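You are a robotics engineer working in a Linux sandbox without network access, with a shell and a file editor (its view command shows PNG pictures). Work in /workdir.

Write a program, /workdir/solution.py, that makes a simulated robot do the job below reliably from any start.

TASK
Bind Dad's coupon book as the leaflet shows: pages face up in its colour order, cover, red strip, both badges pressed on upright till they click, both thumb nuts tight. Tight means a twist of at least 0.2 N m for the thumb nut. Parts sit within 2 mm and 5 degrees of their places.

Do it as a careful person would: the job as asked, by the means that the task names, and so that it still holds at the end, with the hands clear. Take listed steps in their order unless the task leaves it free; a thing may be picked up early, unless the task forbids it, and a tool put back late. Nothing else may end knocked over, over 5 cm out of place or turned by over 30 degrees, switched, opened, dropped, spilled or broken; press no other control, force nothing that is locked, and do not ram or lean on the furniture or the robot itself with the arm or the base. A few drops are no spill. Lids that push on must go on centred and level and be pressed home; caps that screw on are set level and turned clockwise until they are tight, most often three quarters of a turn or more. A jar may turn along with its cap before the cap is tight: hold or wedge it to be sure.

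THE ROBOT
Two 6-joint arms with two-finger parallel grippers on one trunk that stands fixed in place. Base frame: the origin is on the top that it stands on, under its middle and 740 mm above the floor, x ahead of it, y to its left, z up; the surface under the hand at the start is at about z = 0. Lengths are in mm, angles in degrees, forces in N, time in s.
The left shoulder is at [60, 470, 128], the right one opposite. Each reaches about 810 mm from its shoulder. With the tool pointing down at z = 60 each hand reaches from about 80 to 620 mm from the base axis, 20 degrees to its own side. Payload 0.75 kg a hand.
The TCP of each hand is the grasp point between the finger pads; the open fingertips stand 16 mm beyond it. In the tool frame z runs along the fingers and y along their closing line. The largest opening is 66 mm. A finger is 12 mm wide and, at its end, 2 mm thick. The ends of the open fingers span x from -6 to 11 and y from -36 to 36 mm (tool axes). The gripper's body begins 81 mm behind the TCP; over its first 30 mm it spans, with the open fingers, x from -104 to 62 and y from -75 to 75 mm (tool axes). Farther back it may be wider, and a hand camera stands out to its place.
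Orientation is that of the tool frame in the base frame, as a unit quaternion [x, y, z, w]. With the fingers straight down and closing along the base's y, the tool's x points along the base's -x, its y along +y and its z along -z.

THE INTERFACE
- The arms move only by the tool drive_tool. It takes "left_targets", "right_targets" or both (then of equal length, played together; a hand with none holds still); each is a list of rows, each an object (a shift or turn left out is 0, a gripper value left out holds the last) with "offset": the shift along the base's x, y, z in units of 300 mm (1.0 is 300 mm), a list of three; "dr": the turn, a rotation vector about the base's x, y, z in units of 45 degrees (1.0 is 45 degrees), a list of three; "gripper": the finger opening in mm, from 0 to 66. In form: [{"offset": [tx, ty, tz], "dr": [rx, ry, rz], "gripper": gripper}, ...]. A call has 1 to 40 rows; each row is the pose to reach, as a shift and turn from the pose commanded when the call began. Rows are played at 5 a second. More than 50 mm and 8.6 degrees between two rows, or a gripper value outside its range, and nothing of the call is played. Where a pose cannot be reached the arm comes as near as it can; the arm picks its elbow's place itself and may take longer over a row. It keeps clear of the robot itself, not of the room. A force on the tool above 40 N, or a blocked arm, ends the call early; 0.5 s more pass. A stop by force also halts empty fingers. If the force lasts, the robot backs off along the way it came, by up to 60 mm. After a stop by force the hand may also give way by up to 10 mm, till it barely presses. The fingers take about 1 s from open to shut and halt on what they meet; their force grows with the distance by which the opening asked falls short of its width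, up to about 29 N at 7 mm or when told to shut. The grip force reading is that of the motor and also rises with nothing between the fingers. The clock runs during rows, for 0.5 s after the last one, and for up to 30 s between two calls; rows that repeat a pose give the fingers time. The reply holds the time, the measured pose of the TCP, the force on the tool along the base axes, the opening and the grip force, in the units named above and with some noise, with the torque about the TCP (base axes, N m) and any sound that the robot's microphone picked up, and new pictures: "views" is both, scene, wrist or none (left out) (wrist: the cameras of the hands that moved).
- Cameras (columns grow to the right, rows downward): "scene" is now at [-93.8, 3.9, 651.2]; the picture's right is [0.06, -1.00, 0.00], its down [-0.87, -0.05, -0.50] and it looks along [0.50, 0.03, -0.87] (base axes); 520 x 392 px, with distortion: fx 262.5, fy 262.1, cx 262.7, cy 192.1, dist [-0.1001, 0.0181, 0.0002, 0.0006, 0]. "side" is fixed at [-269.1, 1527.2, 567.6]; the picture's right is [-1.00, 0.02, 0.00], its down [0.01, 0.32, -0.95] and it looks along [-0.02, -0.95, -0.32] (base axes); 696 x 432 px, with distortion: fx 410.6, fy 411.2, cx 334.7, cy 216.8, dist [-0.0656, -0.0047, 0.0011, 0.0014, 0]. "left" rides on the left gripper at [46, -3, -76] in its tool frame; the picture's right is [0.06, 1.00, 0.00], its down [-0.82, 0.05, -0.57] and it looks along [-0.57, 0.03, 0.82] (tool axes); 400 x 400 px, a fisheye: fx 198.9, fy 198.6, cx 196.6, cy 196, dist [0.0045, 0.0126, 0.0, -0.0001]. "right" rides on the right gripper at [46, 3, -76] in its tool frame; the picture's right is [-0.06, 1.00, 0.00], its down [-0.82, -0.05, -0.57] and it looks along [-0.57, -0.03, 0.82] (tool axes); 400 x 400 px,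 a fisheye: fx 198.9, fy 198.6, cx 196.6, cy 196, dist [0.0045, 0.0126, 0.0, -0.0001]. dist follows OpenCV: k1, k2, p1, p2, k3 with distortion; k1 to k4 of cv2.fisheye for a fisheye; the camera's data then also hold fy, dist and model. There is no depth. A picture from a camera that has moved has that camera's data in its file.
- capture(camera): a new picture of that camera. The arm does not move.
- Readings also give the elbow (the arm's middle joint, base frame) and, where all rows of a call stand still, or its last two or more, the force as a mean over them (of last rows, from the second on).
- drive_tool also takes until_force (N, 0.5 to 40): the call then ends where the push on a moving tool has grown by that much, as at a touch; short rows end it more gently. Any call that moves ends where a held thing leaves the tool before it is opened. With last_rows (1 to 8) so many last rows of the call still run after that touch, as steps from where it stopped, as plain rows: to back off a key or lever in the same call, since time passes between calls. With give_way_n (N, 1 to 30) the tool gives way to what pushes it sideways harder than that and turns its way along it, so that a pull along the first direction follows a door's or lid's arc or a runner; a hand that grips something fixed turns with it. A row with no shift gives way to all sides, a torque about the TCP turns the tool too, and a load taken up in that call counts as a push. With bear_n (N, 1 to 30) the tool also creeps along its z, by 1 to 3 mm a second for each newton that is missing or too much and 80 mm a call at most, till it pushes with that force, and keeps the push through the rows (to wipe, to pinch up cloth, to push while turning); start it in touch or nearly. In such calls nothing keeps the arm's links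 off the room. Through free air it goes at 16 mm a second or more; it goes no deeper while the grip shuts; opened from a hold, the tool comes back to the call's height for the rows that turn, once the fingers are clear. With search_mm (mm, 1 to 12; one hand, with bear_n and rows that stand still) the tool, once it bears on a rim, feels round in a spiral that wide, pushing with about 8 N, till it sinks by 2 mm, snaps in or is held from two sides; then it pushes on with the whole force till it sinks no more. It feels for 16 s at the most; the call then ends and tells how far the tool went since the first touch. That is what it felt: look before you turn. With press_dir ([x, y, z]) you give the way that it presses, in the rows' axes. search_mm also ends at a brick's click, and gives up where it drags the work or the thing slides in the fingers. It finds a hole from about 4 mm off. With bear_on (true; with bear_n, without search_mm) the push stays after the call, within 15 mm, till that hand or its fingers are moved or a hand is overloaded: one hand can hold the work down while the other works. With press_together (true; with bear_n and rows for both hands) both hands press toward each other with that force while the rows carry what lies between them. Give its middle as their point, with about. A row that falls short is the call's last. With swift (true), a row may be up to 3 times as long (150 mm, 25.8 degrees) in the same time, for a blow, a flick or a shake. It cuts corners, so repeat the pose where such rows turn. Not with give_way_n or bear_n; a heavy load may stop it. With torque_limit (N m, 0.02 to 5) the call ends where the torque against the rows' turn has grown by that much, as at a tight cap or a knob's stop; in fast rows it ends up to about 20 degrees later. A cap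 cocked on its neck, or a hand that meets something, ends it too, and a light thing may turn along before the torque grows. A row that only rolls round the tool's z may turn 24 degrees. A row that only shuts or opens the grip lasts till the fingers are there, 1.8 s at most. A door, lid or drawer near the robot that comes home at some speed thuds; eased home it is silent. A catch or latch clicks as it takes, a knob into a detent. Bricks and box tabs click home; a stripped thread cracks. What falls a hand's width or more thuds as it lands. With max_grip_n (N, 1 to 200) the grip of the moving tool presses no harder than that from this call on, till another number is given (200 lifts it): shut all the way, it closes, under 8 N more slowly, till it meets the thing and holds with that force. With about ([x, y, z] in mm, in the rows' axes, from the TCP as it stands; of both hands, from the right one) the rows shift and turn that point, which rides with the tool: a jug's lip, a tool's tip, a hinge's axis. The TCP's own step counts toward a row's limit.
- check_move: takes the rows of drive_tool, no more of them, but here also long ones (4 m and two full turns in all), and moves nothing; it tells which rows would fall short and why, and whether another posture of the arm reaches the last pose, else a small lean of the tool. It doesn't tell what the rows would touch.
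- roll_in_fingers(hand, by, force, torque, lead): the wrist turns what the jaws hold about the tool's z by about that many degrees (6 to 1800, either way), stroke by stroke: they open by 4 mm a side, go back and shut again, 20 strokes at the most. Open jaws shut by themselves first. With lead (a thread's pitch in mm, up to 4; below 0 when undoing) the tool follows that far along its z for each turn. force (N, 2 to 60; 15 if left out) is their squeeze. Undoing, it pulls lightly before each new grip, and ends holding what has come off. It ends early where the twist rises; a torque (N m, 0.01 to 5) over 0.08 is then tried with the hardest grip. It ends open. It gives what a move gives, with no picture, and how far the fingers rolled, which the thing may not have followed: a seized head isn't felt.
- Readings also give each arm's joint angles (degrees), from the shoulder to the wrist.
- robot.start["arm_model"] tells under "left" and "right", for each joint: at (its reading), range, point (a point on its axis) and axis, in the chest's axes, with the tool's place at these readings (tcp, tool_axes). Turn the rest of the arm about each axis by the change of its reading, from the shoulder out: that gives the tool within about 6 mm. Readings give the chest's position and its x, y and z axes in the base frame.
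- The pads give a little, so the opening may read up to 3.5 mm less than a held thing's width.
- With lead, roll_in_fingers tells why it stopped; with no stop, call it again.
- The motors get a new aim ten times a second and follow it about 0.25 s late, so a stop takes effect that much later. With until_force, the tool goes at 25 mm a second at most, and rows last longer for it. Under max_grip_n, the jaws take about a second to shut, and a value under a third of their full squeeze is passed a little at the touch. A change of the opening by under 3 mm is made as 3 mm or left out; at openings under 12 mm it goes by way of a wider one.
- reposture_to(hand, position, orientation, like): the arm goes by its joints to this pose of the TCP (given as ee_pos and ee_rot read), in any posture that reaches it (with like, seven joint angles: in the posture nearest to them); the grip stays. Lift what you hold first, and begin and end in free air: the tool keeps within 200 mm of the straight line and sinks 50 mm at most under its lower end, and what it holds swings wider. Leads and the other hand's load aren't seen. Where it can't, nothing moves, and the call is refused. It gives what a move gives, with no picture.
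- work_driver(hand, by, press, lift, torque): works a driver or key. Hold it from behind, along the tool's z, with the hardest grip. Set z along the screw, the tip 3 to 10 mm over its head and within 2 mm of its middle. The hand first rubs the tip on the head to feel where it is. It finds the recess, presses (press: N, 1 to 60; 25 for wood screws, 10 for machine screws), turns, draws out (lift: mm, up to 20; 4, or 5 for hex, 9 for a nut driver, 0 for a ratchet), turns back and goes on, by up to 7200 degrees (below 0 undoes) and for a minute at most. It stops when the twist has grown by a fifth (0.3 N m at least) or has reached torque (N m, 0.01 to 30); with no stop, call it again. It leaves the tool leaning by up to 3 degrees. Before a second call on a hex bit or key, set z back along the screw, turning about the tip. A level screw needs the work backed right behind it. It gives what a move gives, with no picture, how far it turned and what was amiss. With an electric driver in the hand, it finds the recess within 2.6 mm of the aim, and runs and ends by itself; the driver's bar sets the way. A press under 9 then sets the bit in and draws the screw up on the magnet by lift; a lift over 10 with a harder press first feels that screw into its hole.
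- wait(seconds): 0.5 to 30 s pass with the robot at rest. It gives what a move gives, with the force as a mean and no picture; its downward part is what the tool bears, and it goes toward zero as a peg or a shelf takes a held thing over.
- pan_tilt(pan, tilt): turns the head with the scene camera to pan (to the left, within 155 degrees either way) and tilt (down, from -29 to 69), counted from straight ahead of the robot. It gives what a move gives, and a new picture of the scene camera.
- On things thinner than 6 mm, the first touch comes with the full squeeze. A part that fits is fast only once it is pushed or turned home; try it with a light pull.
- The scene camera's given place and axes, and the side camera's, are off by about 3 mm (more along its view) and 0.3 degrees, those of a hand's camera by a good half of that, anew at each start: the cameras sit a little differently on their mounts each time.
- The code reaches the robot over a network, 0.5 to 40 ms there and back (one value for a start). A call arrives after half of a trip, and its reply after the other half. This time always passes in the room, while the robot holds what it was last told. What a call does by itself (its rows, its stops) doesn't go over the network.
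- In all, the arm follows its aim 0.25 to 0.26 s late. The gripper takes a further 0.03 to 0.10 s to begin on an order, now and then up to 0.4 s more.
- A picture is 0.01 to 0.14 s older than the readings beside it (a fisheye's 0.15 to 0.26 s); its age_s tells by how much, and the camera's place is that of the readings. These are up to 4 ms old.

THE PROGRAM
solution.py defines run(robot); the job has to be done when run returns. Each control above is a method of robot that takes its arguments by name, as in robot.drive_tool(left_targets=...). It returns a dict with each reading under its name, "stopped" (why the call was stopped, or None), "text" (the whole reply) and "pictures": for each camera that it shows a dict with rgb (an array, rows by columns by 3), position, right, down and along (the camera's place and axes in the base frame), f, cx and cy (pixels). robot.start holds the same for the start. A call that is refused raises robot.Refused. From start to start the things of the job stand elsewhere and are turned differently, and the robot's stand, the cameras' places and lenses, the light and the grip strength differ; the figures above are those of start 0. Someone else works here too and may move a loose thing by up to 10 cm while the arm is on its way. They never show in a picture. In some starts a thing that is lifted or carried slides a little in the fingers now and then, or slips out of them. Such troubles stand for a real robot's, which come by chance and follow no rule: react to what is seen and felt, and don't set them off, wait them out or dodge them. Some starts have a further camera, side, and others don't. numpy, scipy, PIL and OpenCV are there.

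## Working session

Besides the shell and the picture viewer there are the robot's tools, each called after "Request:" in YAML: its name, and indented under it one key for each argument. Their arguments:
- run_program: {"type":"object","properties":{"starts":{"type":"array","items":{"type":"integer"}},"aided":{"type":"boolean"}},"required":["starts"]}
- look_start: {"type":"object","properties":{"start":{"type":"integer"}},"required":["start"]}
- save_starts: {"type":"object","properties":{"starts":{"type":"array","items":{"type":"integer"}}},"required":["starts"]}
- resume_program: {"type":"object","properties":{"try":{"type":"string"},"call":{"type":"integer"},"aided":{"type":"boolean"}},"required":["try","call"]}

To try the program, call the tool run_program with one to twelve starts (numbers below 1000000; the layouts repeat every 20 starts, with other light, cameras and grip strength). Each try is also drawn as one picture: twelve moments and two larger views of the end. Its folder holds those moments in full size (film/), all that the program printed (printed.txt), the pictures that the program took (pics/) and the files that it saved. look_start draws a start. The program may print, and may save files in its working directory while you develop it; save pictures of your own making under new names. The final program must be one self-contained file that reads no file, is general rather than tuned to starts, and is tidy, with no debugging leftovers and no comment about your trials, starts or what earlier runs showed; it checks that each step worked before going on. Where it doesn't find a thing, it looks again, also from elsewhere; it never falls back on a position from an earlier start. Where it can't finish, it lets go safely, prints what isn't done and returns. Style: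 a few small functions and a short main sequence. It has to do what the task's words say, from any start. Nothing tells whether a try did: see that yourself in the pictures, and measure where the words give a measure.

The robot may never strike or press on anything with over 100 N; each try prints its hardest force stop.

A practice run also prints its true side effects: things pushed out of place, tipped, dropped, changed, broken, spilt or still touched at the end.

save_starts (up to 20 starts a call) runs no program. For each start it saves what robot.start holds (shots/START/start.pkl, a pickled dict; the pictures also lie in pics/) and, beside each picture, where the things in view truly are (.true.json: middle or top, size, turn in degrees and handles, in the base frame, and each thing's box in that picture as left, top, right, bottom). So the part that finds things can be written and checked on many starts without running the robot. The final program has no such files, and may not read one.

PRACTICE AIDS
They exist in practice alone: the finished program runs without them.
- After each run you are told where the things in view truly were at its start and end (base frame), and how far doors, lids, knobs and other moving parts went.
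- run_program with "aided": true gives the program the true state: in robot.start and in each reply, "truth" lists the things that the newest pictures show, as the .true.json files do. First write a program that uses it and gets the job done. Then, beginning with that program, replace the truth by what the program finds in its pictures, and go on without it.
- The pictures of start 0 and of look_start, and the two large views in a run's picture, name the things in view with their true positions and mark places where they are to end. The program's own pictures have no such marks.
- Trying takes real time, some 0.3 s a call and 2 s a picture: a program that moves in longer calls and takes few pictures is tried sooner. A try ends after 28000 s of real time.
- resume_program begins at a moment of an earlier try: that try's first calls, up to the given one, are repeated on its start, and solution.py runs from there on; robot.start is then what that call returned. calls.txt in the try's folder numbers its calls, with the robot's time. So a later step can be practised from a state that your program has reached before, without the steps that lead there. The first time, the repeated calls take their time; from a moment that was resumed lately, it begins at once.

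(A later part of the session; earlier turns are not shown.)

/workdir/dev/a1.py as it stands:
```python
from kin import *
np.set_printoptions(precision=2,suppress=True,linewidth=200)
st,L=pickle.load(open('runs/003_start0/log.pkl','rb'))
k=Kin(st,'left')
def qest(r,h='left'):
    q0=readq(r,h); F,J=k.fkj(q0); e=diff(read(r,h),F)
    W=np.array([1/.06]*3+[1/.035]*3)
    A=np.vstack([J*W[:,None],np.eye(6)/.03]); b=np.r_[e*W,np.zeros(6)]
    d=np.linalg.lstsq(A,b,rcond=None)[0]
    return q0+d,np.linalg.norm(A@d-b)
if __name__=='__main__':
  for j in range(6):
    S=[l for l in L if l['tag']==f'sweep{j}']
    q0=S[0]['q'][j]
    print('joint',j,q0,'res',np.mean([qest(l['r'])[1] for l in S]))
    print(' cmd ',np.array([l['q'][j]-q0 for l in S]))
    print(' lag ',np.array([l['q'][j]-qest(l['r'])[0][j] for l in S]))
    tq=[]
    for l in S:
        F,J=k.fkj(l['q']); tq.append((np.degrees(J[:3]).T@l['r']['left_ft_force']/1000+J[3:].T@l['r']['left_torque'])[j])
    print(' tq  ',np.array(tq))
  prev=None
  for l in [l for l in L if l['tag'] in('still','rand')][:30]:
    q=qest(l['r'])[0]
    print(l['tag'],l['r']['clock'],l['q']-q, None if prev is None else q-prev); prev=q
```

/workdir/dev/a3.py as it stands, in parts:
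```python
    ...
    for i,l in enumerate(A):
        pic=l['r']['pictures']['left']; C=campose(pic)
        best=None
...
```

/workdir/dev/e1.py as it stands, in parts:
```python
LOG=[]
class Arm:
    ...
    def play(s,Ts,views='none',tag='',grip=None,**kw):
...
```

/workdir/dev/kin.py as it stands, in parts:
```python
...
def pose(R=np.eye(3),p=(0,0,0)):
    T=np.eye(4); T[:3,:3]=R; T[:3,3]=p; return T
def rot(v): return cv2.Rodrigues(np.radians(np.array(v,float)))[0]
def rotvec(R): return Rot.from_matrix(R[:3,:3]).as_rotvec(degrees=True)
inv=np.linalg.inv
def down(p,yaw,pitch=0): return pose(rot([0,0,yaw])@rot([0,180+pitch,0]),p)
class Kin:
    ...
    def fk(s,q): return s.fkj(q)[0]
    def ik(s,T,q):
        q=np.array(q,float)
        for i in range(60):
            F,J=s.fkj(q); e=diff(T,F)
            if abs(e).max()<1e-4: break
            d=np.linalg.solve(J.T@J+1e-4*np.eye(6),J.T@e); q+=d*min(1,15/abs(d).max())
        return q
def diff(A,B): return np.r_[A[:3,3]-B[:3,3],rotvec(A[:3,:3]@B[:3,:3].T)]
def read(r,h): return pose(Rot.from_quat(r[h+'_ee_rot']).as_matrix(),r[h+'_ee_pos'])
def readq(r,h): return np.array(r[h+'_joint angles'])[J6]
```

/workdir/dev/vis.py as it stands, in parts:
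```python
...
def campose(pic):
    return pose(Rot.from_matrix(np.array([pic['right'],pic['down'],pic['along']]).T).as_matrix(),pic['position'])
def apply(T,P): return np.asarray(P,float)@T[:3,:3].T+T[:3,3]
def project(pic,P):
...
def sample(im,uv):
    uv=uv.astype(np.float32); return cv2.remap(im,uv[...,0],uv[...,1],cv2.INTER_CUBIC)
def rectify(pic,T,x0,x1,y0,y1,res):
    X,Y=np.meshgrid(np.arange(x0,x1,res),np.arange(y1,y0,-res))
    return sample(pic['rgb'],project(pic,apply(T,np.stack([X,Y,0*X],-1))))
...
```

View /workdir/v/a.png

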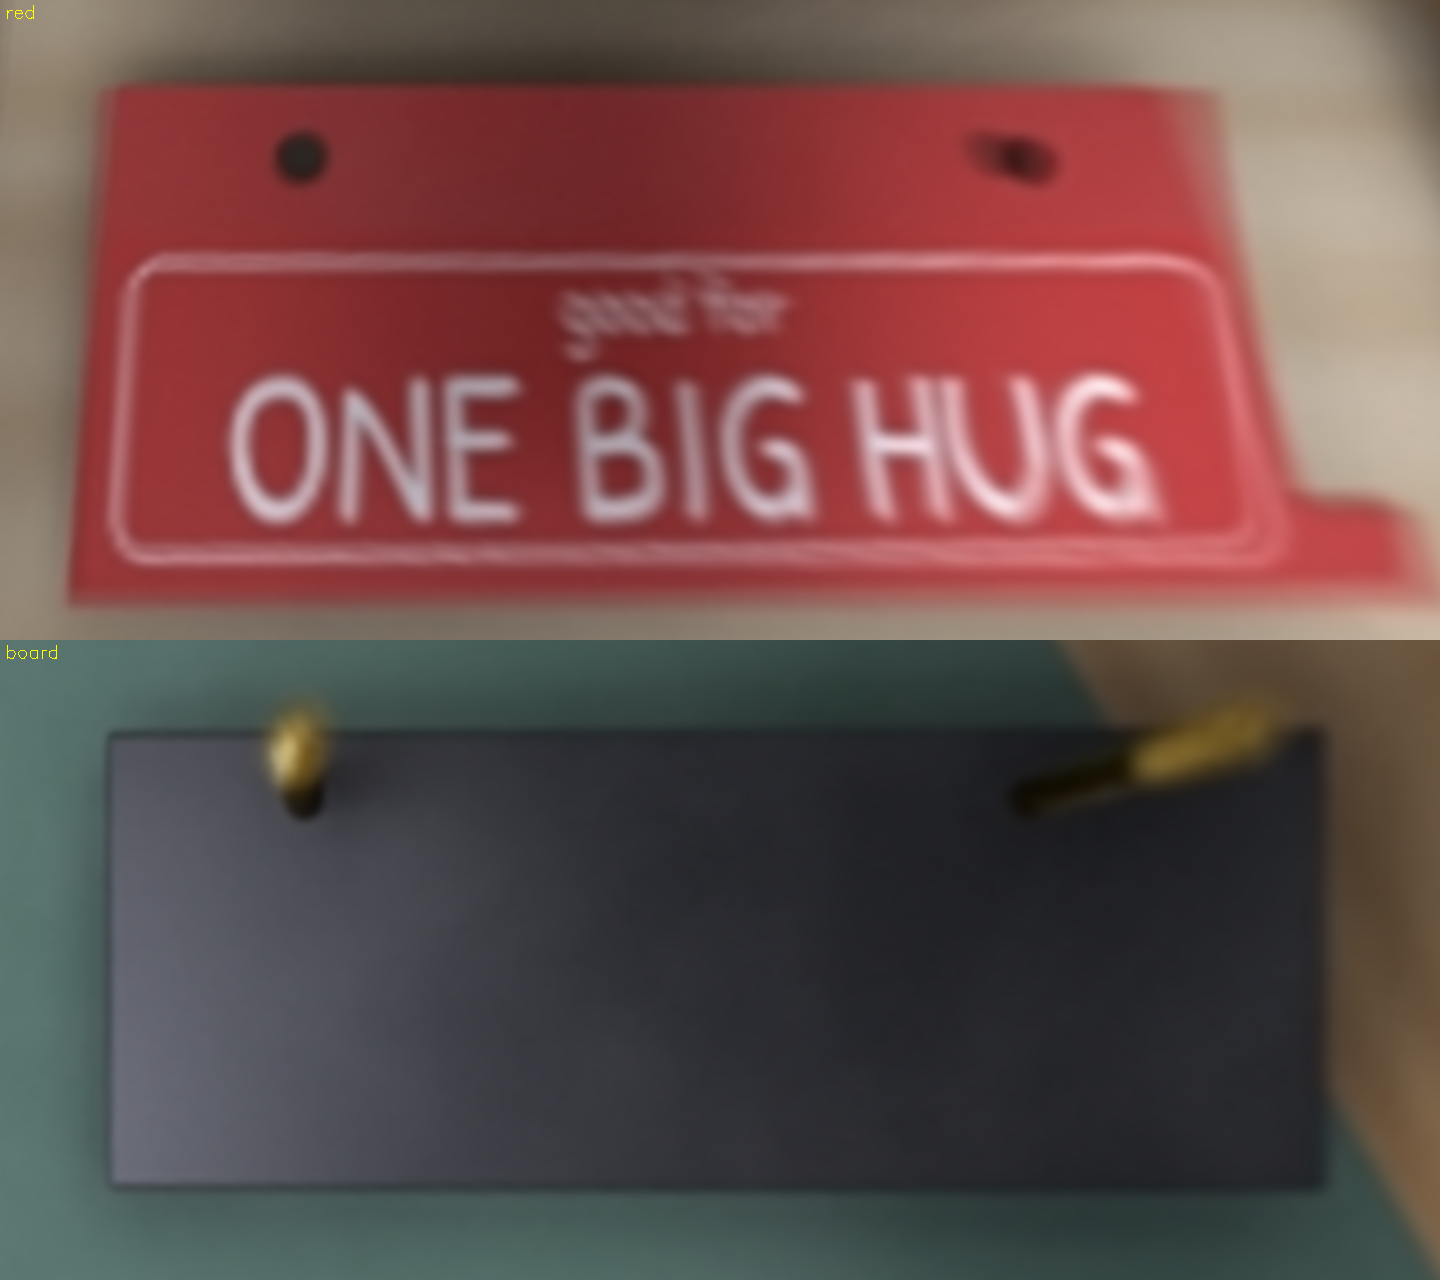

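```bash
cd /workdir; cat > dev/a4.py <<'E'
from a1 import *
from vis import *
from scipy.sparse import lil_matrix
def rays(pic,uv):
    x=(uv[...,0]-pic['cx'])/pic['f']; y=(uv[...,1]-pic['cy'])/pic['fy']; r=np.hypot(x,y)+1e-9; t=r.copy(); k=pic['dist']
    for i in range(8): t=r/(1+k[0]*t**2+k[1]*t**4+k[2]*t**6+k[3]*t**8)
    return np.stack([x/r*np.sin(t),y/r*np.sin(t),np.cos(t)],-1)
def ba(pics,z0):
    Cs=[campose(p) for p in pics]; g=[cv2.GaussianBlur(cv2.cvtColor(p['rgb'],cv2.COLOR_RGB2GRAY),(0,0),.7) for p in pics]
    m=np.zeros((400,400),np.uint8); cv2.circle(m,(197,196),205,255,-1)
    cv2.fillPoly(m,[np.array([[0,155],[150,130],[150,170],[110,330],[300,330],[250,170],[250,135],[400,175],[400,400],[0,400]])],0)
    p0=cv2.goodFeaturesToTrack(g[0],150,.01,7,mask=m)[:,0]
    def ground(uv):
        d=rays(pics[0],uv)@Cs[0][:3,:3].T; return Cs[0][:3,3]+d*((z0-Cs[0][2,3])/np.minimum(d[...,2:],-.15))
    G=ground(np.stack(np.meshgrid(np.arange(400.),np.arange(400.)),-1)); X=ground(p0.astype(float)); obs=[]
    for i,p in enumerate(pics):
        w=sample(g[i],project(p,apply(inv(Cs[i]),G)))
        p1,s,e=cv2.calcOpticalFlowPyrLK(g[0],w,p0,None,winSize=(11,11),maxLevel=1)
        uv=project(p,apply(inv(Cs[i]),ground(p1.astype(float))))
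        obs+=[(i,j,*uv[j]) for j in range(len(p0)) if s[j] and e[j]<6]
    obs=np.array(obs); I=obs[:,0].astype(int); Jx=obs[:,1].astype(int); n=len(pics)
    x=np.r_[np.zeros(6*n),X.ravel()]; x0=x.copy()
    cams=lambda x: np.array([C@pose(rot(d[3:]),d[:3]) for C,d in zip(Cs,x[:6*n].reshape(-1,6))])
    def f(x):
        T=inv(cams(x))[I]; P=x[6*n:].reshape(-1,3)[Jx]
        return (project(pics[0],np.einsum('nij,nj->ni',T[:,:3,:3],P)+T[:,:3,3])-obs[:,2:]).ravel()
    pr=np.r_[np.ones(6*n)/5,np.ones(X.size)/200]**2*.01
    for it in range(15):
        r=f(x); Jm=np.zeros((len(r),len(x))); rows=np.arange(len(r))
        for a in range(6):
            y=x.copy(); y[a:6*n:6]+=1e-4; Jm[rows,np.repeat(I,2)*6+a]=(f(y)-r)/1e-4
        for a in range(3):
            y=x.copy(); y[6*n+a::3]+=1e-4; Jm[rows,6*n+np.repeat(Jx,2)*3+a]=(f(y)-r)/1e-4
        w=1/(1+(r/(.3 if it>2 else 3))**2)
        x-=np.linalg.solve(Jm.T@(Jm*w[:,None])+np.diag(pr),Jm.T@(w*r)+pr*(x-x0))
    print(len(p0),len(obs),np.median(abs(r)))
    return cams(x),Cs
if __name__=='__main__':
  for tag,z0 in(('red',15),('board',5)):
    A=[l for l in L if l['tag']==tag]
    Ct,Cs=ba([l['r']['pictures']['left'] for l in A],z0)
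    Q=[];D=[]
    for l,a,b in zip(A,Ct,Cs):
        R=read(l['r'],'left'); q=k.ik(R,l['q']); T=a@inv(b)@R; dq=k.ik(T,q)-q
        if len(Q)<16: print(diff(T,R),'dq',dq,'mv',q-Q[-1] if Q else '')
        Q.append(q);D.append(dq)
    print('sd',np.std(D,0))
E
python3 dev/a4.py
```

```text
150 1969 0.05796427479498334
[ 0.36  0.76 -0.27 -0.03 -0.05  0.05] dq [-0.18  0.03  0.03  0.02 -0.11 -0.13] mv 
[-0.03 -0.14  0.13 -0.08  0.04 -0.02] dq [-0.03  0.   -0.03  0.1   0.05 -0.1 ] mv [-0.43 -0.41  1.67 -0.56  1.02  3.34]
[-0.45 -0.36 -0.37 -0.04 -0.   -0.08] dq [ 0.07 -0.03  0.12  0.04 -0.1  -0.03] mv [-1.33  0.95 -0.39  2.58 -1.06 -0.42]
[-0.26  1.79  0.48 -0.75 -0.48  0.41] dq [-0.77 -0.56  0.51  0.69 -0.58 -0.71] mv [ 0.89  0.12 -2.05 -2.35  3.78 -1.2 ]
[ 0.18  0.21  0.01 -0.1  -0.02  0.05] dq [-0.11 -0.    0.    0.1  -0.04 -0.12] mv [ 0.49 -0.09  0.53  1.18 -0.41  3.48]
[ 0.29 -0.23  0.15 -0.13 -0.05  0.04] dq [-0.05 -0.   -0.03  0.13 -0.04 -0.09] mv [ 0.14  0.02  0.99  2.01 -0.23 -3.8 ]
[ 0.32  0.04  0.38  0.04 -0.01  0.03] dq [ 0.01  0.01 -0.1  -0.05  0.08  0.06] mv [ 0.03 -1.27 -0.03 -2.27 -2.69  6.84]
[ 0.15 -0.48  2.45  1.62  0.31 -1.43] dq [ 1.14  0.21 -0.81 -1.78  1.23  0.63] mv [-1.8  -0.18 -0.48  2.6   0.26 -0.84]
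[-0.62 -0.34 -0.25 -0.11  0.05  0.03] dq [ 0.01 -0.05  0.12  0.13 -0.04 -0.03] mv [-0.09  0.7   1.19 -1.02  2.87 -2.24]
[ 0.22 -0.72  0.07 -0.15 -0.01 -0.06] dq [ 0.03  0.04 -0.06  0.17 -0.02 -0.12] mv [ 2.36  0.76  0.08  0.54 -1.12 -2.08]
[-0.16 -0.17  0.18 -0.07  0.04 -0.03] dq [-0.02 -0.02 -0.01  0.09  0.06 -0.1 ] mv [-0.96 -0.95 -0.05 -2.68 -0.27  1.24]
[ 0.72 -1.08  0.55  1.29  0.04 -0.26] dq [ 1.01  0.33 -0.49 -1.4   0.51  1.48] mv [ 0.49  1.04 -2.08  1.35 -0.42  1.26]
[-0.02 -0.06  0.08 -0.02 -0.13 -0.08] dq [ 0.02 -0.09  0.08 -0.01 -0.12 -0.06] mv [-0.02  0.06  1.22 -0.03 -0.17 -2.85]
[-0.46 -0.3  -0.21 -0.13  0.09 -0.02] dq [-0.02 -0.    0.05  0.16  0.01 -0.12] mv [-1.26  0.05 -0.07 -1.36  2.23  3.09]
[-0.07  0.16 -0.25 -0.03 -0.03 -0.02] dq [-0.05 -0.02  0.07  0.03 -0.1  -0.08] mv [ 0.75 -0.    0.02  0.72 -2.68 -4.08]
[ 0.45 -0.29 -0.12 -0.15 -0.05 -0.04] dq [-0.05  0.05 -0.03  0.15 -0.1  -0.17] mv [ 0.32 -0.13  0.1  -0.19  0.82  3.01]
sd [0.32 0.13 0.22 0.44 0.28 0.33]
83 1571 0.07852812338077797
[-0.15 -0.66  1.23 -0.05 -0.08  0.02] dq [ 0.08 -0.03 -0.2  -0.04  0.14  0.11] mv 
[-0.13  0.13 -0.31  0.05 -0.11  0.02] dq [ 0.06 -0.03  0.11 -0.12 -0.11  0.11] mv [-1.39  0.63 -0.01  1.02 -0.7   1.66]
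[ 0.16  0.71 -0.21  0.06 -0.08 -0.06] dq [-0.02 -0.08  0.17 -0.1  -0.08 -0.05] mv [ 0.04 -0.06  0.17 -1.83  1.36 -1.03]
[-0.59  0.21  0.14  0.25  0.02 -0.05] dq [ 0.1   0.04 -0.1  -0.13  0.28  0.09] mv [ 0.8   0.    0.04  1.85 -2.56 -0.54]
[ 0.3   0.97 -0.77  0.16 -0.11  0.03] dq [-0.02 -0.03  0.2  -0.19 -0.1   0.07] mv [-1.48 -0.32  0.08 -2.02  1.68 -1.18]
[ 0.94 -1.6   0.29  0.38 -0.26  0.27] dq [ 0.2   0.46 -0.79 -0.45  0.51  0.58] mv [ 0.75  0.01 -0.22  0.08 -1.33  1.56]
[ 0.86 -0.55  1.28  0.07 -0.24 -0.08] dq [ 0.05  0.07 -0.36 -0.25  0.23  0.04] mv [ 1.33 -0.04  0.02  0.94  0.73  3.11]
[ 0.41  0.74 -0.14  0.09  0.01  0.01] dq [-0.08 -0.01  0.05 -0.05  0.04 -0.05] mv [-2.15  0.01  0.75  0.86 -0.06 -3.81]
[-0.03  1.   -0.66  0.11 -0.04 -0.01] dq [-0.03 -0.08  0.26 -0.1  -0.11 -0.01] mv [ 0.    0.07  0.2  -0.81  1.26  2.12]
[-1.08 -0.43 -0.94  0.   -0.13  0.04] dq [ 0.19 -0.04  0.25 -0.11 -0.28  0.26] mv [ 1.57 -0.05  0.1  -0.86  0.2  -1.29]
[ 0.19  1.55 -0.92 -0.    0.02 -0.15] dq [-0.14 -0.16  0.44  0.01 -0.27 -0.29] mv [-1.63  0.45 -0.13  1.06 -0.72  2.37]
[ 0.88  0.91 -0.7   0.15 -0.1   0.05] dq [-0.08  0.04  0.08 -0.18 -0.05  0.02] mv [-0.01  0.08 -1.71 -1.31 -0.76 -1.33]
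[ 0.36  0.88 -1.09  0.14 -0.09 -0.  ] dq [-0.03  0.    0.21 -0.16 -0.15  0.01] mv [ 0.05  0.02  0.88  0.29  0.35 -0.97]
[ 1.31  0.98 -0.61  0.07 -0.12 -0.09] dq [-0.14  0.02  0.09 -0.14 -0.12 -0.2 ] mv [ 0.05 -0.17  0.46  0.32 -1.9   2.58]
[-0.62 -0.81  0.11 -0.02  0.02 -0.06] dq [ 0.11  0.06 -0.11  0.03  0.05  0.04] mv [ 1.65 -0.01  0.06 -0.26  2.61  0.67]
[ 0.52 -0.1   0.03  0.08  0.06 -0.02] dq [-0.05  0.14 -0.24  0.01  0.2  -0.07] mv [-1.02  0.54 -1.01 -0.36 -1.83 -0.12]
sd [0.09 0.12 0.28 0.15 0.22 0.18]
```

```bash
cd /workdir; sed '/^def run/,$d' dev/e1.py > dev/arm0.py; cat > dev/e2.py <<'E'
def goto(A,p,yaw,pitch=0,roll=0,**kw):
    T=down(p,yaw,pitch)@pose(rot([roll,0,0])); s=1 if A.h=='left' else -1
    j0=np.degrees(np.arctan2(470-s*p[1],p[0]-60))
    q=A.k.ik(T,[j0,10,80,0,90,j0+s*yaw])
    if abs(diff(A.k.fk(q),T)).max()>.1 or (q<A.k.rng[:,0]+3).any() or (q>A.k.rng[:,1]-3).any(): print('skip',p,yaw,q); return
    d=diff(T,A.T); n=int(max(np.linalg.norm(d[:3])/35,np.linalg.norm(d[3:])/7,abs(q-A.q).max()/7))+1
    Ts=[A.k.fk(A.q+(q-A.q)*min(i,n)/n) for i in range(1,n+3)]
    for i,X in enumerate(Ts): X[:3,3]=A.T[:3,3]+d[:3]*min(i+1,n)/n
    while len(Ts)>40: A.play(Ts[:30]); Ts=Ts[30:]
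    A.play(Ts,**kw)
def run(robot):
    rng=np.random.default_rng(1)
    L=Arm(robot,'left'); R=Arm(robot,'right')
    goto(R,[300,-470,230],0); goto(L,[300,470,230],0,views='scene',tag='scene')
    for A,s,nm in((L,1,'page tray'),(R,-1,'cover tray')):
        c=[t['centre'] for t in robot.start['truth'] if t['name']==nm][0]
        for i,yaw in enumerate(np.r_[np.linspace(0,100,7),np.linspace(80,-150,15)]):
            goto(A,[c[0]+rng.uniform(-70,70),c[1]+rng.uniform(-90,70),rng.uniform(80,180)],s*yaw,rng.uniform(-12,12)*(i%2),rng.uniform(-12,12)*(i%2),views='wrist',tag='cal')
        for i,yaw in enumerate(np.linspace(-150,90,10)):
            goto(A,[rng.uniform(230,330),s*rng.uniform(0,100),rng.uniform(110,180)],s*yaw,views='wrist',tag='cal')
        goto(A,[300,s*470,230],0)
    pickle.dump((robot.start,LOG),open('log.pkl','wb'))
E
cat dev/kin.py dev/arm0.py dev/e2.py > solution.py
```

```text
(no output)
```

Request:
run_program:
  starts: [0,1,2,3]
  aided: true

```text
start 0: the program ran to its end; ended at 135 s after 68 calls; force stops 0; side effects: none; picture: runs/004_start0/film.png
truly, at the start (base frame, mm): book back board middle [318.0, 81.0, 23.0], turned -31.0 degrees; coupon page middle [339.0, 404.0, 20.0], turned -88.0 degrees; coupon page middle [380.0, 267.0, 20.0], turned 2.0 degrees; coupon page middle [445.0, -281.0, 20.0], turned -90.0 degrees; coupon page middle [249.0, 401.0, 20.0], turned -88.0 degrees; coupon page middle [265.0, -281.0, 20.0], turned -90.0 degrees; coupon page middle [429.0, 408.0, 20.0], turned -88.0 degrees; book front board middle [355.0, -275.0, 22.0], turned -90.0 degrees; spine strip middle [355.0, -168.0, 21.0], turned 0.0 degrees; star badge middle [244.0, 261.0, 11.0], turned -88.0 degrees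; thumb nut middle [169.0, -262.0, 7.0], turned 20.0 degrees; heart badge middle [455.0, -117.0, 11.0], turned -90.0 degrees; thumb nut middle [350.0, -117.0, 13.0], turned -90.0 degrees; cover tray middle [355.0, -230.0, 9.0], turned -90.0 degrees; page tray middle [341.0, 360.0, 9.0], turned -88.0 degrees; coupon book leaflet middle [621.0, 55.0, 133.0], turned -88.0 degrees
truly, at the end (base frame, mm): book back board middle [318.0, 81.0, 23.0], turned -31.0 degrees; coupon page middle [339.0, 404.0, 20.0], turned -88.0 degrees; coupon page middle [380.0, 267.0, 20.0], turned 2.0 degrees; coupon page middle [445.0, -281.0, 20.0], turned -90.0 degrees; coupon page middle [249.0, 401.0, 20.0], turned -88.0 degrees; coupon page middle [265.0, -281.0, 20.0], turned -90.0 degrees; coupon page middle [429.0, 408.0, 20.0], turned -88.0 degrees; book front board middle [355.0, -275.0, 22.0], turned -90.0 degrees; spine strip middle [355.0, -168.0, 21.0], turned 0.0 degrees; star badge middle [244.0, 261.0, 11.0], turned -88.0 degrees; thumb nut middle [169.0, -262.0, 7.0], turned 20.0 degrees; heart badge middle [455.0, -117.0, 11.0], turned -90.0 degrees; thumb nut middle [350.0, -117.0, 13.0], turned -90.0 degrees; page tray middle [341.0, 360.0, 9.0], turned -88.0 degrees; cover tray middle [355.0, -230.0, 9.0], turned -90.0 degrees; red t-shirt middle [629.0, 460.0, 35.0], its own corners (two of the hem, then the upper outer ends) [[548.0, 465.0, 2.0], [624.0, 483.0, 1.0], [645.0, 362.0, 1.0], [568.0, 533.0, 3.0]], the middle of its top edge [721.0, 407.0, 2.0], 17% lying open

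start 1: the program ran to its end; ended at 134 s after 68 calls; force stops 0; side effects: none; picture: runs/004_start1/film.png
truly, at the start (base frame, mm): book back board middle [250.0, -65.0, 23.0], turned -1.0 degrees; coupon page middle [336.0, 332.0, 20.0], turned -91.0 degrees; coupon page middle [369.0, 193.0, 20.0], turned -1.0 degrees; coupon page middle [433.0, -323.0, 20.0], turned -89.0 degrees; coupon page middle [246.0, 333.0, 20.0], turned -91.0 degrees; coupon page middle [253.0, -327.0, 20.0], turned -89.0 degrees; coupon page middle [425.0, 331.0, 20.0], turned -91.0 degrees; book front board middle [342.0, -319.0, 22.0], turned -89.0 degrees; spine strip middle [340.0, -212.0, 21.0], turned 1.0 degrees; star badge middle [233.0, 195.0, 11.0], turned -91.0 degrees; thumb nut middle [216.0, -192.0, 13.0], turned -51.0 degrees; heart badge middle [439.0, -159.0, 11.0], turned -89.0 degrees; thumb nut middle [334.0, -161.0, 13.0], turned -89.0 degrees; cover tray middle [341.0, -274.0, 9.0], turned -89.0 degrees; page tray middle [335.0, 288.0, 9.0], turned -91.0 degrees; coupon book leaflet middle [622.0, 20.0, 133.0], turned -89.0 degrees
truly, at the end (base frame, mm): book back board middle [250.0, -65.0, 23.0], turned -1.0 degrees; coupon page middle [336.0, 332.0, 20.0], turned -91.0 degrees; coupon page middle [369.0, 193.0, 20.0], turned -1.0 degrees; coupon page middle [433.0, -323.0, 20.0], turned -89.0 degrees; coupon page middle [246.0, 333.0, 20.0], turned -91.0 degrees; coupon page middle [253.0, -327.0, 20.0], turned -89.0 degrees; coupon page middle [425.0, 331.0, 20.0], turned -91.0 degrees; book front board middle [342.0, -319.0, 22.0], turned -89.0 degrees; spine strip middle [340.0, -212.0, 21.0], turned 1.0 degrees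; star badge middle [233.0, 195.0, 11.0], turned -91.0 degrees; thumb nut middle [216.0, -192.0, 13.0], turned -51.0 degrees; heart badge middle [439.0, -159.0, 11.0], turned -89.0 degrees; thumb nut middle [334.0, -161.0, 13.0], turned -89.0 degrees; page tray middle [335.0, 288.0, 9.0], turned -91.0 degrees; cover tray middle [341.0, -274.0, 9.0], turned -89.0 degrees; red t-shirt middle [629.0, 410.0, 35.0], its own corners (two of the hem, then the upper outer ends) [[548.0, 415.0, 2.0], [624.0, 433.0, 1.0], [645.0, 312.0, 1.0], [568.0, 483.0, 3.0]], the middle of its top edge [721.0, 357.0, 2.0], 17% lying open

start 2: the program ran to its end; ended at 134 s after 68 calls; force stops 0; side effects: none; picture: runs/004_start2/film.png
truly, at the start (base frame, mm): book back board middle [274.0, -1.0, 23.0], turned 42.0 degrees; coupon page middle [355.0, 364.0, 20.0], turned -90.0 degrees; coupon page middle [391.0, 225.0, 20.0], turned 0.0 degrees; coupon page middle [437.0, -329.0, 20.0], turned -89.0 degrees; coupon page middle [265.0, 364.0, 20.0], turned -90.0 degrees; coupon page middle [257.0, -331.0, 20.0], turned -89.0 degrees; coupon page middle [445.0, 364.0, 20.0], turned -90.0 degrees; book front board middle [347.0, -324.0, 22.0], turned -89.0 degrees; spine strip middle [346.0, -217.0, 21.0], turned 1.0 degrees; star badge middle [255.0, 225.0, 11.0], turned -90.0 degrees; thumb nut middle [166.0, -279.0, 7.0], turned -105.0 degrees; heart badge middle [445.0, -165.0, 11.0], turned -89.0 degrees; thumb nut middle [340.0, -166.0, 13.0], turned -89.0 degrees; page tray middle [355.0, 320.0, 9.0], turned -90.0 degrees; cover tray middle [347.0, -279.0, 9.0], turned -89.0 degrees; coupon book leaflet middle [622.0, 1.0, 133.0], turned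 -91.0 degrees
truly, at the end (base frame, mm): book back board middle [274.0, -1.0, 23.0], turned 42.0 degrees; coupon page middle [355.0, 364.0, 20.0], turned -90.0 degrees; coupon page middle [391.0, 225.0, 20.0], turned 0.0 degrees; coupon page middle [437.0, -329.0, 20.0], turned -89.0 degrees; coupon page middle [265.0, 364.0, 20.0], turned -90.0 degrees; coupon page middle [257.0, -331.0, 20.0], turned -89.0 degrees; coupon page middle [445.0, 364.0, 20.0], turned -90.0 degrees; book front board middle [347.0, -324.0, 22.0], turned -89.0 degrees; spine strip middle [346.0, -217.0, 21.0], turned 1.0 degrees; star badge middle [255.0, 225.0, 11.0], turned -90.0 degrees; thumb nut middle [166.0, -279.0, 7.0], turned -105.0 degrees; heart badge middle [445.0, -165.0, 11.0], turned -89.0 degrees; thumb nut middle [340.0, -166.0, 13.0], turned -89.0 degrees; page tray middle [355.0, 320.0, 9.0], turned -90.0 degrees; cover tray middle [347.0, -279.0, 9.0], turned -89.0 degrees; red t-shirt middle [629.0, 410.0, 35.0], its own corners (two of the hem, then the upper outer ends) [[548.0, 415.0, 2.0], [624.0, 433.0, 1.0], [645.0, 312.0, 1.0], [568.0, 483.0, 3.0]], the middle of its top edge [721.0, 357.0, 2.0], 17% lying open

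start 3: the program ran to its end; ended at 135 s after 68 calls; force stops 0; side effects: none; picture: runs/004_start3/film.png
truly, at the start (base frame, mm): book back board middle [239.0, 31.0, 23.0], turned -15.0 degrees; coupon page middle [342.0, 377.0, 20.0], turned -93.0 degrees; coupon page middle [372.0, 236.0, 20.0], turned -3.0 degrees; coupon page middle [437.0, -319.0, 20.0], turned -89.0 degrees; coupon page middle [253.0, 381.0, 20.0], turned -93.0 degrees; coupon page middle [257.0, -323.0, 20.0], turned -89.0 degrees; coupon page middle [432.0, 372.0, 20.0], turned -93.0 degrees; book front board middle [347.0, -315.0, 22.0], turned -89.0 degrees; spine strip middle [345.0, -208.0, 21.0], turned 1.0 degrees; star badge middle [236.0, 243.0, 11.0], turned -93.0 degrees; thumb nut middle [188.0, -311.0, 7.0], turned -114.0 degrees; heart badge middle [444.0, -155.0, 11.0], turned -89.0 degrees; thumb nut middle [339.0, -157.0, 13.0], turned -89.0 degrees; page tray middle [340.0, 333.0, 9.0], turned -93.0 degrees; cover tray middle [346.0, -270.0, 9.0], turned -89.0 degrees; coupon book leaflet middle [620.0, 4.0, 133.0], turned -87.0 degrees
truly, at the end (base frame, mm): book back board middle [239.0, 31.0, 23.0], turned -15.0 degrees; coupon page middle [342.0, 377.0, 20.0], turned -93.0 degrees; coupon page middle [372.0, 236.0, 20.0], turned -3.0 degrees; coupon page middle [437.0, -319.0, 20.0], turned -89.0 degrees; coupon page middle [253.0, 381.0, 20.0], turned -93.0 degrees; coupon page middle [257.0, -323.0, 20.0], turned -89.0 degrees; coupon page middle [432.0, 372.0, 20.0], turned -93.0 degrees; book front board middle [347.0, -315.0, 22.0], turned -89.0 degrees; spine strip middle [345.0, -208.0, 21.0], turned 1.0 degrees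; star badge middle [236.0, 243.0, 11.0], turned -93.0 degrees; thumb nut middle [188.0, -311.0, 7.0], turned -114.0 degrees; heart badge middle [444.0, -155.0, 11.0], turned -89.0 degrees; thumb nut middle [339.0, -157.0, 13.0], turned -89.0 degrees; page tray middle [340.0, 333.0, 9.0], turned -93.0 degrees; cover tray middle [346.0, -270.0, 9.0], turned -89.0 degrees; red t-shirt middle [629.0, 410.0, 35.0], its own corners (two of the hem, then the upper outer ends) [[548.0, 415.0, 2.0], [624.0, 433.0, 1.0], [645.0, 312.0, 1.0], [568.0, 483.0, 3.0]], the middle of its top edge [721.0, 357.0, 2.0], 17% lying open
```

```bash
cd /workdir; cat runs/004_start*/printed.txt | head; cat > dev/a5.py <<'E'
from vis import *
rows=[]
for s in range(4):
    st,L=pickle.load(open(f'runs/004_start{s}/log.pkl','rb'))
    A=[l for l in L if l['tag']=='cal']
    rows.append(np.hstack([A[i]['r']['pictures'][A[i]['h']]['rgb'] for i in (1+s,16+s,25+s,33+s,47+s)]))
    print(s,[(st['pictures'][h]['f'],st['pictures'][h]['cx'],st['pictures'][h]['dist']) for h in('left','right')])
    for h in('left','right'): 
        M=np.mean([inv(read(l['r'],h))@campose(l['r']['pictures'][h]) for l in A if l['h']==h],0); print(h,M[:3].round(4).tolist())
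cv2.imwrite('v/a.png',np.vstack(rows)[:,:,::-1])
E
python3 dev/a5.py
```

```text
0 [(198.9, 196.6, array([ 0.0045,  0.0126,  0.    , -0.0001])), (198.9, 196.6, array([ 0.0045,  0.0126,  0.    , -0.0001]))]
left [[0.0605, -0.817, -0.5734, 46.9836], [0.9982, 0.0496, 0.0347, -1.0924], [0.0001, -0.5745, 0.8185, -74.9453]]
right [[-0.0593, -0.8171, -0.5734, 46.8901], [0.9982, -0.0487, -0.0338, 3.3127], [-0.0003, -0.5744, 0.8186, -75.7804]]
1 [(198.9, 196.6, array([ 0.0045,  0.0126,  0.    , -0.0001])), (198.9, 196.6, array([ 0.0045,  0.0126,  0.    , -0.0001]))]
left [[0.0596, -0.817, -0.5735, 47.0159], [0.9982, 0.0486, 0.0345, -1.1447], [-0.0004, -0.5745, 0.8185, -74.8601]]
right [[-0.0603, -0.817, -0.5735, 46.9565], [0.9982, -0.0497, -0.0342, 3.2684], [-0.0006, -0.5745, 0.8185, -75.7179]]
2 [(198.9, 196.6, array([ 0.0045,  0.0126,  0.    , -0.0001])), (198.9, 196.6, array([ 0.0045,  0.0126,  0.    , -0.0001]))]
left [[0.0574, -0.8169, -0.574, 47.0659], [0.9983, 0.0469, 0.0331, -1.1058], [-0.0001, -0.5749, 0.8182, -74.9075]]
right [[-0.062, -0.8166, -0.5739, 46.8996], [0.9981, -0.051, -0.0353, 3.2845], [-0.0004, -0.575, 0.8182, -75.8079]]
3 [(198.9, 196.6, array([ 0.0045,  0.0126,  0.    , -0.0001])), (198.9, 196.6, array([ 0.0045,  0.0126,  0.    , -0.0001]))]
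left [[0.0607, -0.8166, -0.574, 47.0034], [0.9982, 0.0497, 0.0349, -1.0904], [-0.0, -0.5751, 0.8181, -74.9176]]
right [[-0.0588, -0.8167, -0.574, 46.9238], [0.9983, -0.0482, -0.0338, 3.3075], [-0.0001, -0.575, 0.8181, -75.7797]]
```

View /workdir/v/a.png

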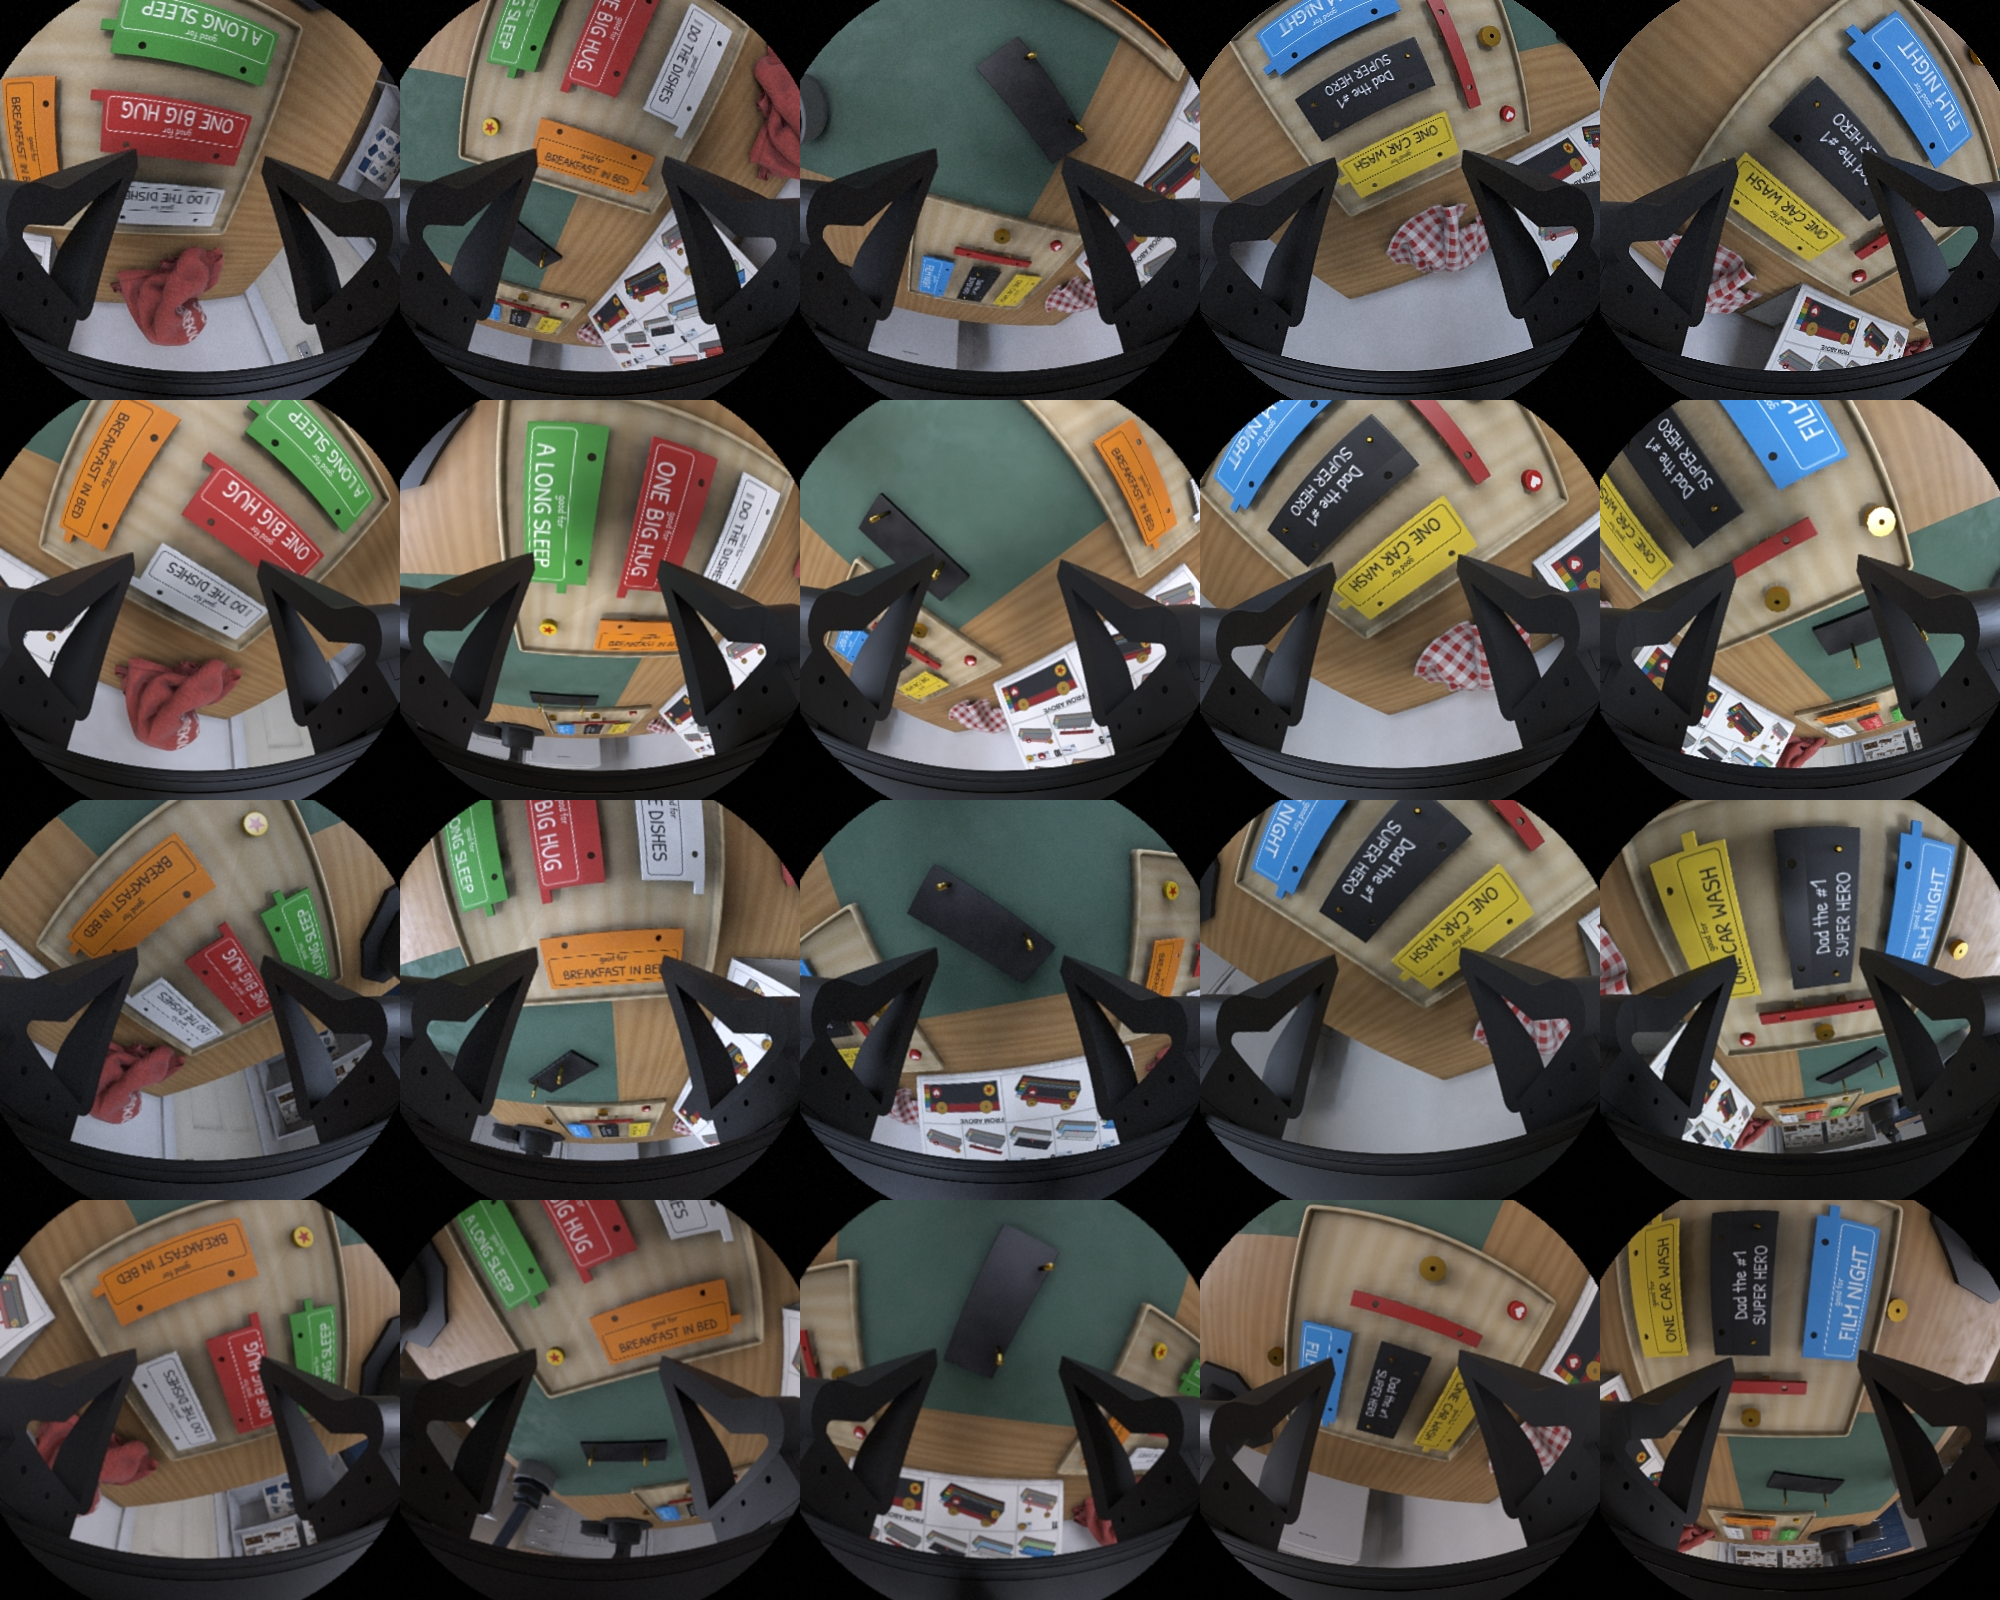

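```bash
cd /workdir; cat > dev/a5.py <<'E'
from vis import *
import json
np.set_printoptions(precision=2,suppress=True,linewidth=200)
st,L=pickle.load(open(f'runs/004_start1/log.pkl','rb'))
A=[l for l in L if l['tag']=='cal']
k=Kin(st,'left')
for l in A[:32:2]:
    h=l['h']; M=inv(read(l['r'],h))@campose(l['r']['pictures'][h]); print(M[:3,3],rotvec(M),diff(read(l['r'],h),k.fk(readq(l['r'],h))),l['q']-readq(l['r'],h))
names='board red orange yellow green blue white cover strip star nut1 heart nut2'.split()
out={}
for s in range(20):
    d=pickle.load(open(f'shots/{s}/start.pkl','rb')); t=json.load(open(f'shots/{s}/pics/000_scene.true.json'))['things']
    pic=d['pictures']['scene']
    items=[(n,x['centre'],x['yaw'],x['size']) for n,x in zip(names,t)]
    items[0][1][2]=4
    items+=[('mat',[130,t[0]['centre'][1]*0,0],0,[60,60]),('tray',np.array(t[12]['centre'])+[50,0,-7],0,[40,30]),('table',[120,300,0],0,[40,40])]
    for n,c,y,sz in items:
        im=rectify(pic,inv(campose(pic))@pose(rot([0,0,y]),c),-sz[0]*.35,sz[0]*.35,-sz[1]*.35,sz[1]*.35,1)
        out.setdefault(n,[]).append(np.median(im.reshape(-1,3),0))
for n,v in out.items():
    v=np.array(v); l=np.log(v+10); f=np.c_[l[:,0]-l[:,1],l[:,2]-l[:,1],l.mean(1)]
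    print(n,v.mean(0),f.mean(0),f.std(0),f.min(0),f.max(0))
E
python3 dev/a5.py
```

```text
[ 46.85  -1.19 -74.67] [-28.1  -26.42  83.62] [ 0.02  0.04  0.29  0.05  0.04 -0.03] [ 0.23  1.17  0.16 -0.58 -0.69  0.58]
[ 47.07  -1.09 -75.  ] [-28.17 -26.39  83.7 ] [ 0.23  0.13  0.07 -0.07 -0.07  0.02] [-0.2   0.87 -0.7   0.54 -0.45 -0.03]
[ 47.11  -1.21 -75.21] [-28.14 -26.36  83.7 ] [-0.33  0.13 -0.03  0.04 -0.02  0.05] [-0.38 -0.34 -0.39  1.24 -0.27 -0.38]
[ 47.03  -1.46 -74.8 ] [-28.25 -26.48  83.66] [ 0.04  0.44  0.06  0.01 -0.05  0.08] [-0.47 -0.05  0.5   1.32 -1.58 -0.62]
[ 47.09  -1.12 -75.  ] [-28.19 -26.35  83.64] [-0.17  0.15  0.   -0.01  0.01 -0.01] [-0.71 -0.39  0.83  0.64 -0.73 -1.1 ]
[ 47.    -1.5  -74.96] [-28.12 -26.26  83.63] [-0.19  0.22 -0.23  0.02  0.01 -0.05] [-0.4   1.3   0.15  0.64 -0.42 -0.85]
[ 46.95  -0.99 -75.11] [-28.05 -26.38  83.7 ] [-0.06 -0.17  0.03 -0.    0.02  0.06] [-0.15  0.89 -0.78 -0.07 -0.18 -0.15]
[ 47.26  -1.36 -74.9 ] [-27.94 -26.3   83.64] [ 0.16  0.26  0.2   0.01 -0.08 -0.09] [ 0.56 -0.57  1.02 -0.9  -0.4   0.21]
[ 46.85  -1.22 -74.84] [-28.01 -26.44  83.59] [-0.17  0.11  0.04  0.06  0.1  -0.02] [ 0.55  0.3   0.17 -1.23 -1.43  0.65]
[ 47.23  -1.16 -74.51] [-28.   -26.54  83.65] [-0.21 -0.23  0.25  0.1   0.04  0.02] [ 0.91 -0.11  0.16 -1.15 -1.13  0.96]
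[ 46.9   -1.42 -74.92] [-28.03 -26.56  83.65] [-0.05 -0.05 -0.35  0.06  0.03 -0.02] [ 0.52 -1.76  2.07 -0.85 -2.81  0.41]
[ 47.1   -1.14 -74.88] [-28.04 -26.59  83.63] [-0.04  0.16 -0.3   0.06 -0.04 -0.  ] [ 0.29 -0.46  0.59 -0.85 -1.82  0.45]
[ 46.76  -1.2  -74.76] [-27.91 -26.46  83.67] [ 0.09 -0.34  0.61 -0.15 -0.06  0.02] [ 0.53 -1.28 -0.29 -1.03 -0.68  1.02]
[ 47.    -1.23 -74.86] [-27.91 -26.3   83.64] [ 0.09 -0.27  0.07 -0.06 -0.04  0.02] [ 0.06  0.51 -0.72 -0.69 -0.35  0.38]
[ 46.87  -1.15 -75.  ] [-28.   -26.36  83.73] [-0.17 -0.27  0.24  0.01 -0.07  0.01] [-0.15 -1.11  0.09  0.64  0.03 -0.1 ]
[ 47.12  -0.99 -74.81] [-28.25 -26.5   83.69] [ 0.09  0.1   0.12 -0.14  0.04  0.08] [-0.61 -0.24  0.3   1.03 -1.18 -0.32]
board [34.9  35.65 39.4 ] [-0.02  0.08  3.84] [0.03 0.02 0.1 ] [-0.06  0.04  3.63] [0.04 0.11 4.02]
red [133.65  52.1   52.45] [0.84 0.01 4.4 ] [0.07 0.02 0.1 ] [ 0.73 -0.05  4.23] [0.96 0.05 4.63]
orange [156.1   94.25  35.4 ] [ 0.47 -0.83  4.52] [0.03 0.03 0.11] [ 0.43 -0.88  4.28] [ 0.53 -0.8   4.69]
yellow [143.9 127.9  43.5] [ 0.11 -0.95  4.64] [0.03 0.03 0.1 ] [ 0.07 -1.01  4.44] [ 0.18 -0.9   4.8 ]
green [ 66.65 121.65  62.75] [-0.54 -0.59  4.49] [0.04 0.05 0.12] [-0.63 -0.67  4.32] [-0.47 -0.5   4.75]
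blue [ 59.7 117.9 180.8] [-0.61  0.4   4.78] [0.05 0.03 0.09] [-0.69  0.35  4.59] [-0.52  0.45  4.94]
white [160.4  163.45 173.4 ] [-0.02  0.06  5.16] [0.03 0.02 0.11] [-0.06  0.02  4.95] [0.03 0.08 5.35]
cover [31.85 32.65 36.95] [-0.02  0.09  3.77] [0.03 0.03 0.11] [-0.06  0.05  3.62] [0.05 0.13 3.97]
strip [118.5   48.88  46.33] [ 0.8  -0.04  4.3 ] [0.16 0.05 0.17] [ 0.41 -0.12  4.04] [1.   0.04 4.65]
star [164.22 132.88  55.  ] [ 0.2  -0.79  4.76] [0.04 0.11 0.1 ] [ 0.13 -0.98  4.52] [ 0.28 -0.53  4.91]
nut1 [79.5  61.2  22.05] [ 0.23 -0.8   4.07] [0.04 0.06 0.1 ] [ 0.16 -0.93  3.84] [ 0.3  -0.67  4.24]
heart [108.35  71.33  67.35] [ 0.38 -0.05  4.49] [0.18 0.06 0.18] [ 0.01 -0.14  4.1 ] [0.72 0.1  4.85]
nut2 [94.55 74.7  30.05] [ 0.21 -0.76  4.25] [0.04 0.07 0.13] [ 0.15 -0.91  4.  ] [ 0.31 -0.57  4.53]
mat [59.45 77.35 71.3 ] [-0.23 -0.07  4.36] [0.03 0.02 0.15] [-0.28 -0.12  4.08] [-0.19 -0.04  4.59]
tray [132.05 119.72 100.45] [ 0.09 -0.16  4.83] [0.03 0.02 0.13] [ 0.04 -0.2   4.57] [ 0.14 -0.14  5.01]
table [137.82 114.5   83.58] [ 0.16 -0.28  4.77] [0.13 0.07 0.15] [-0.25 -0.35  4.47] [ 0.26 -0.06  5.  ]
```

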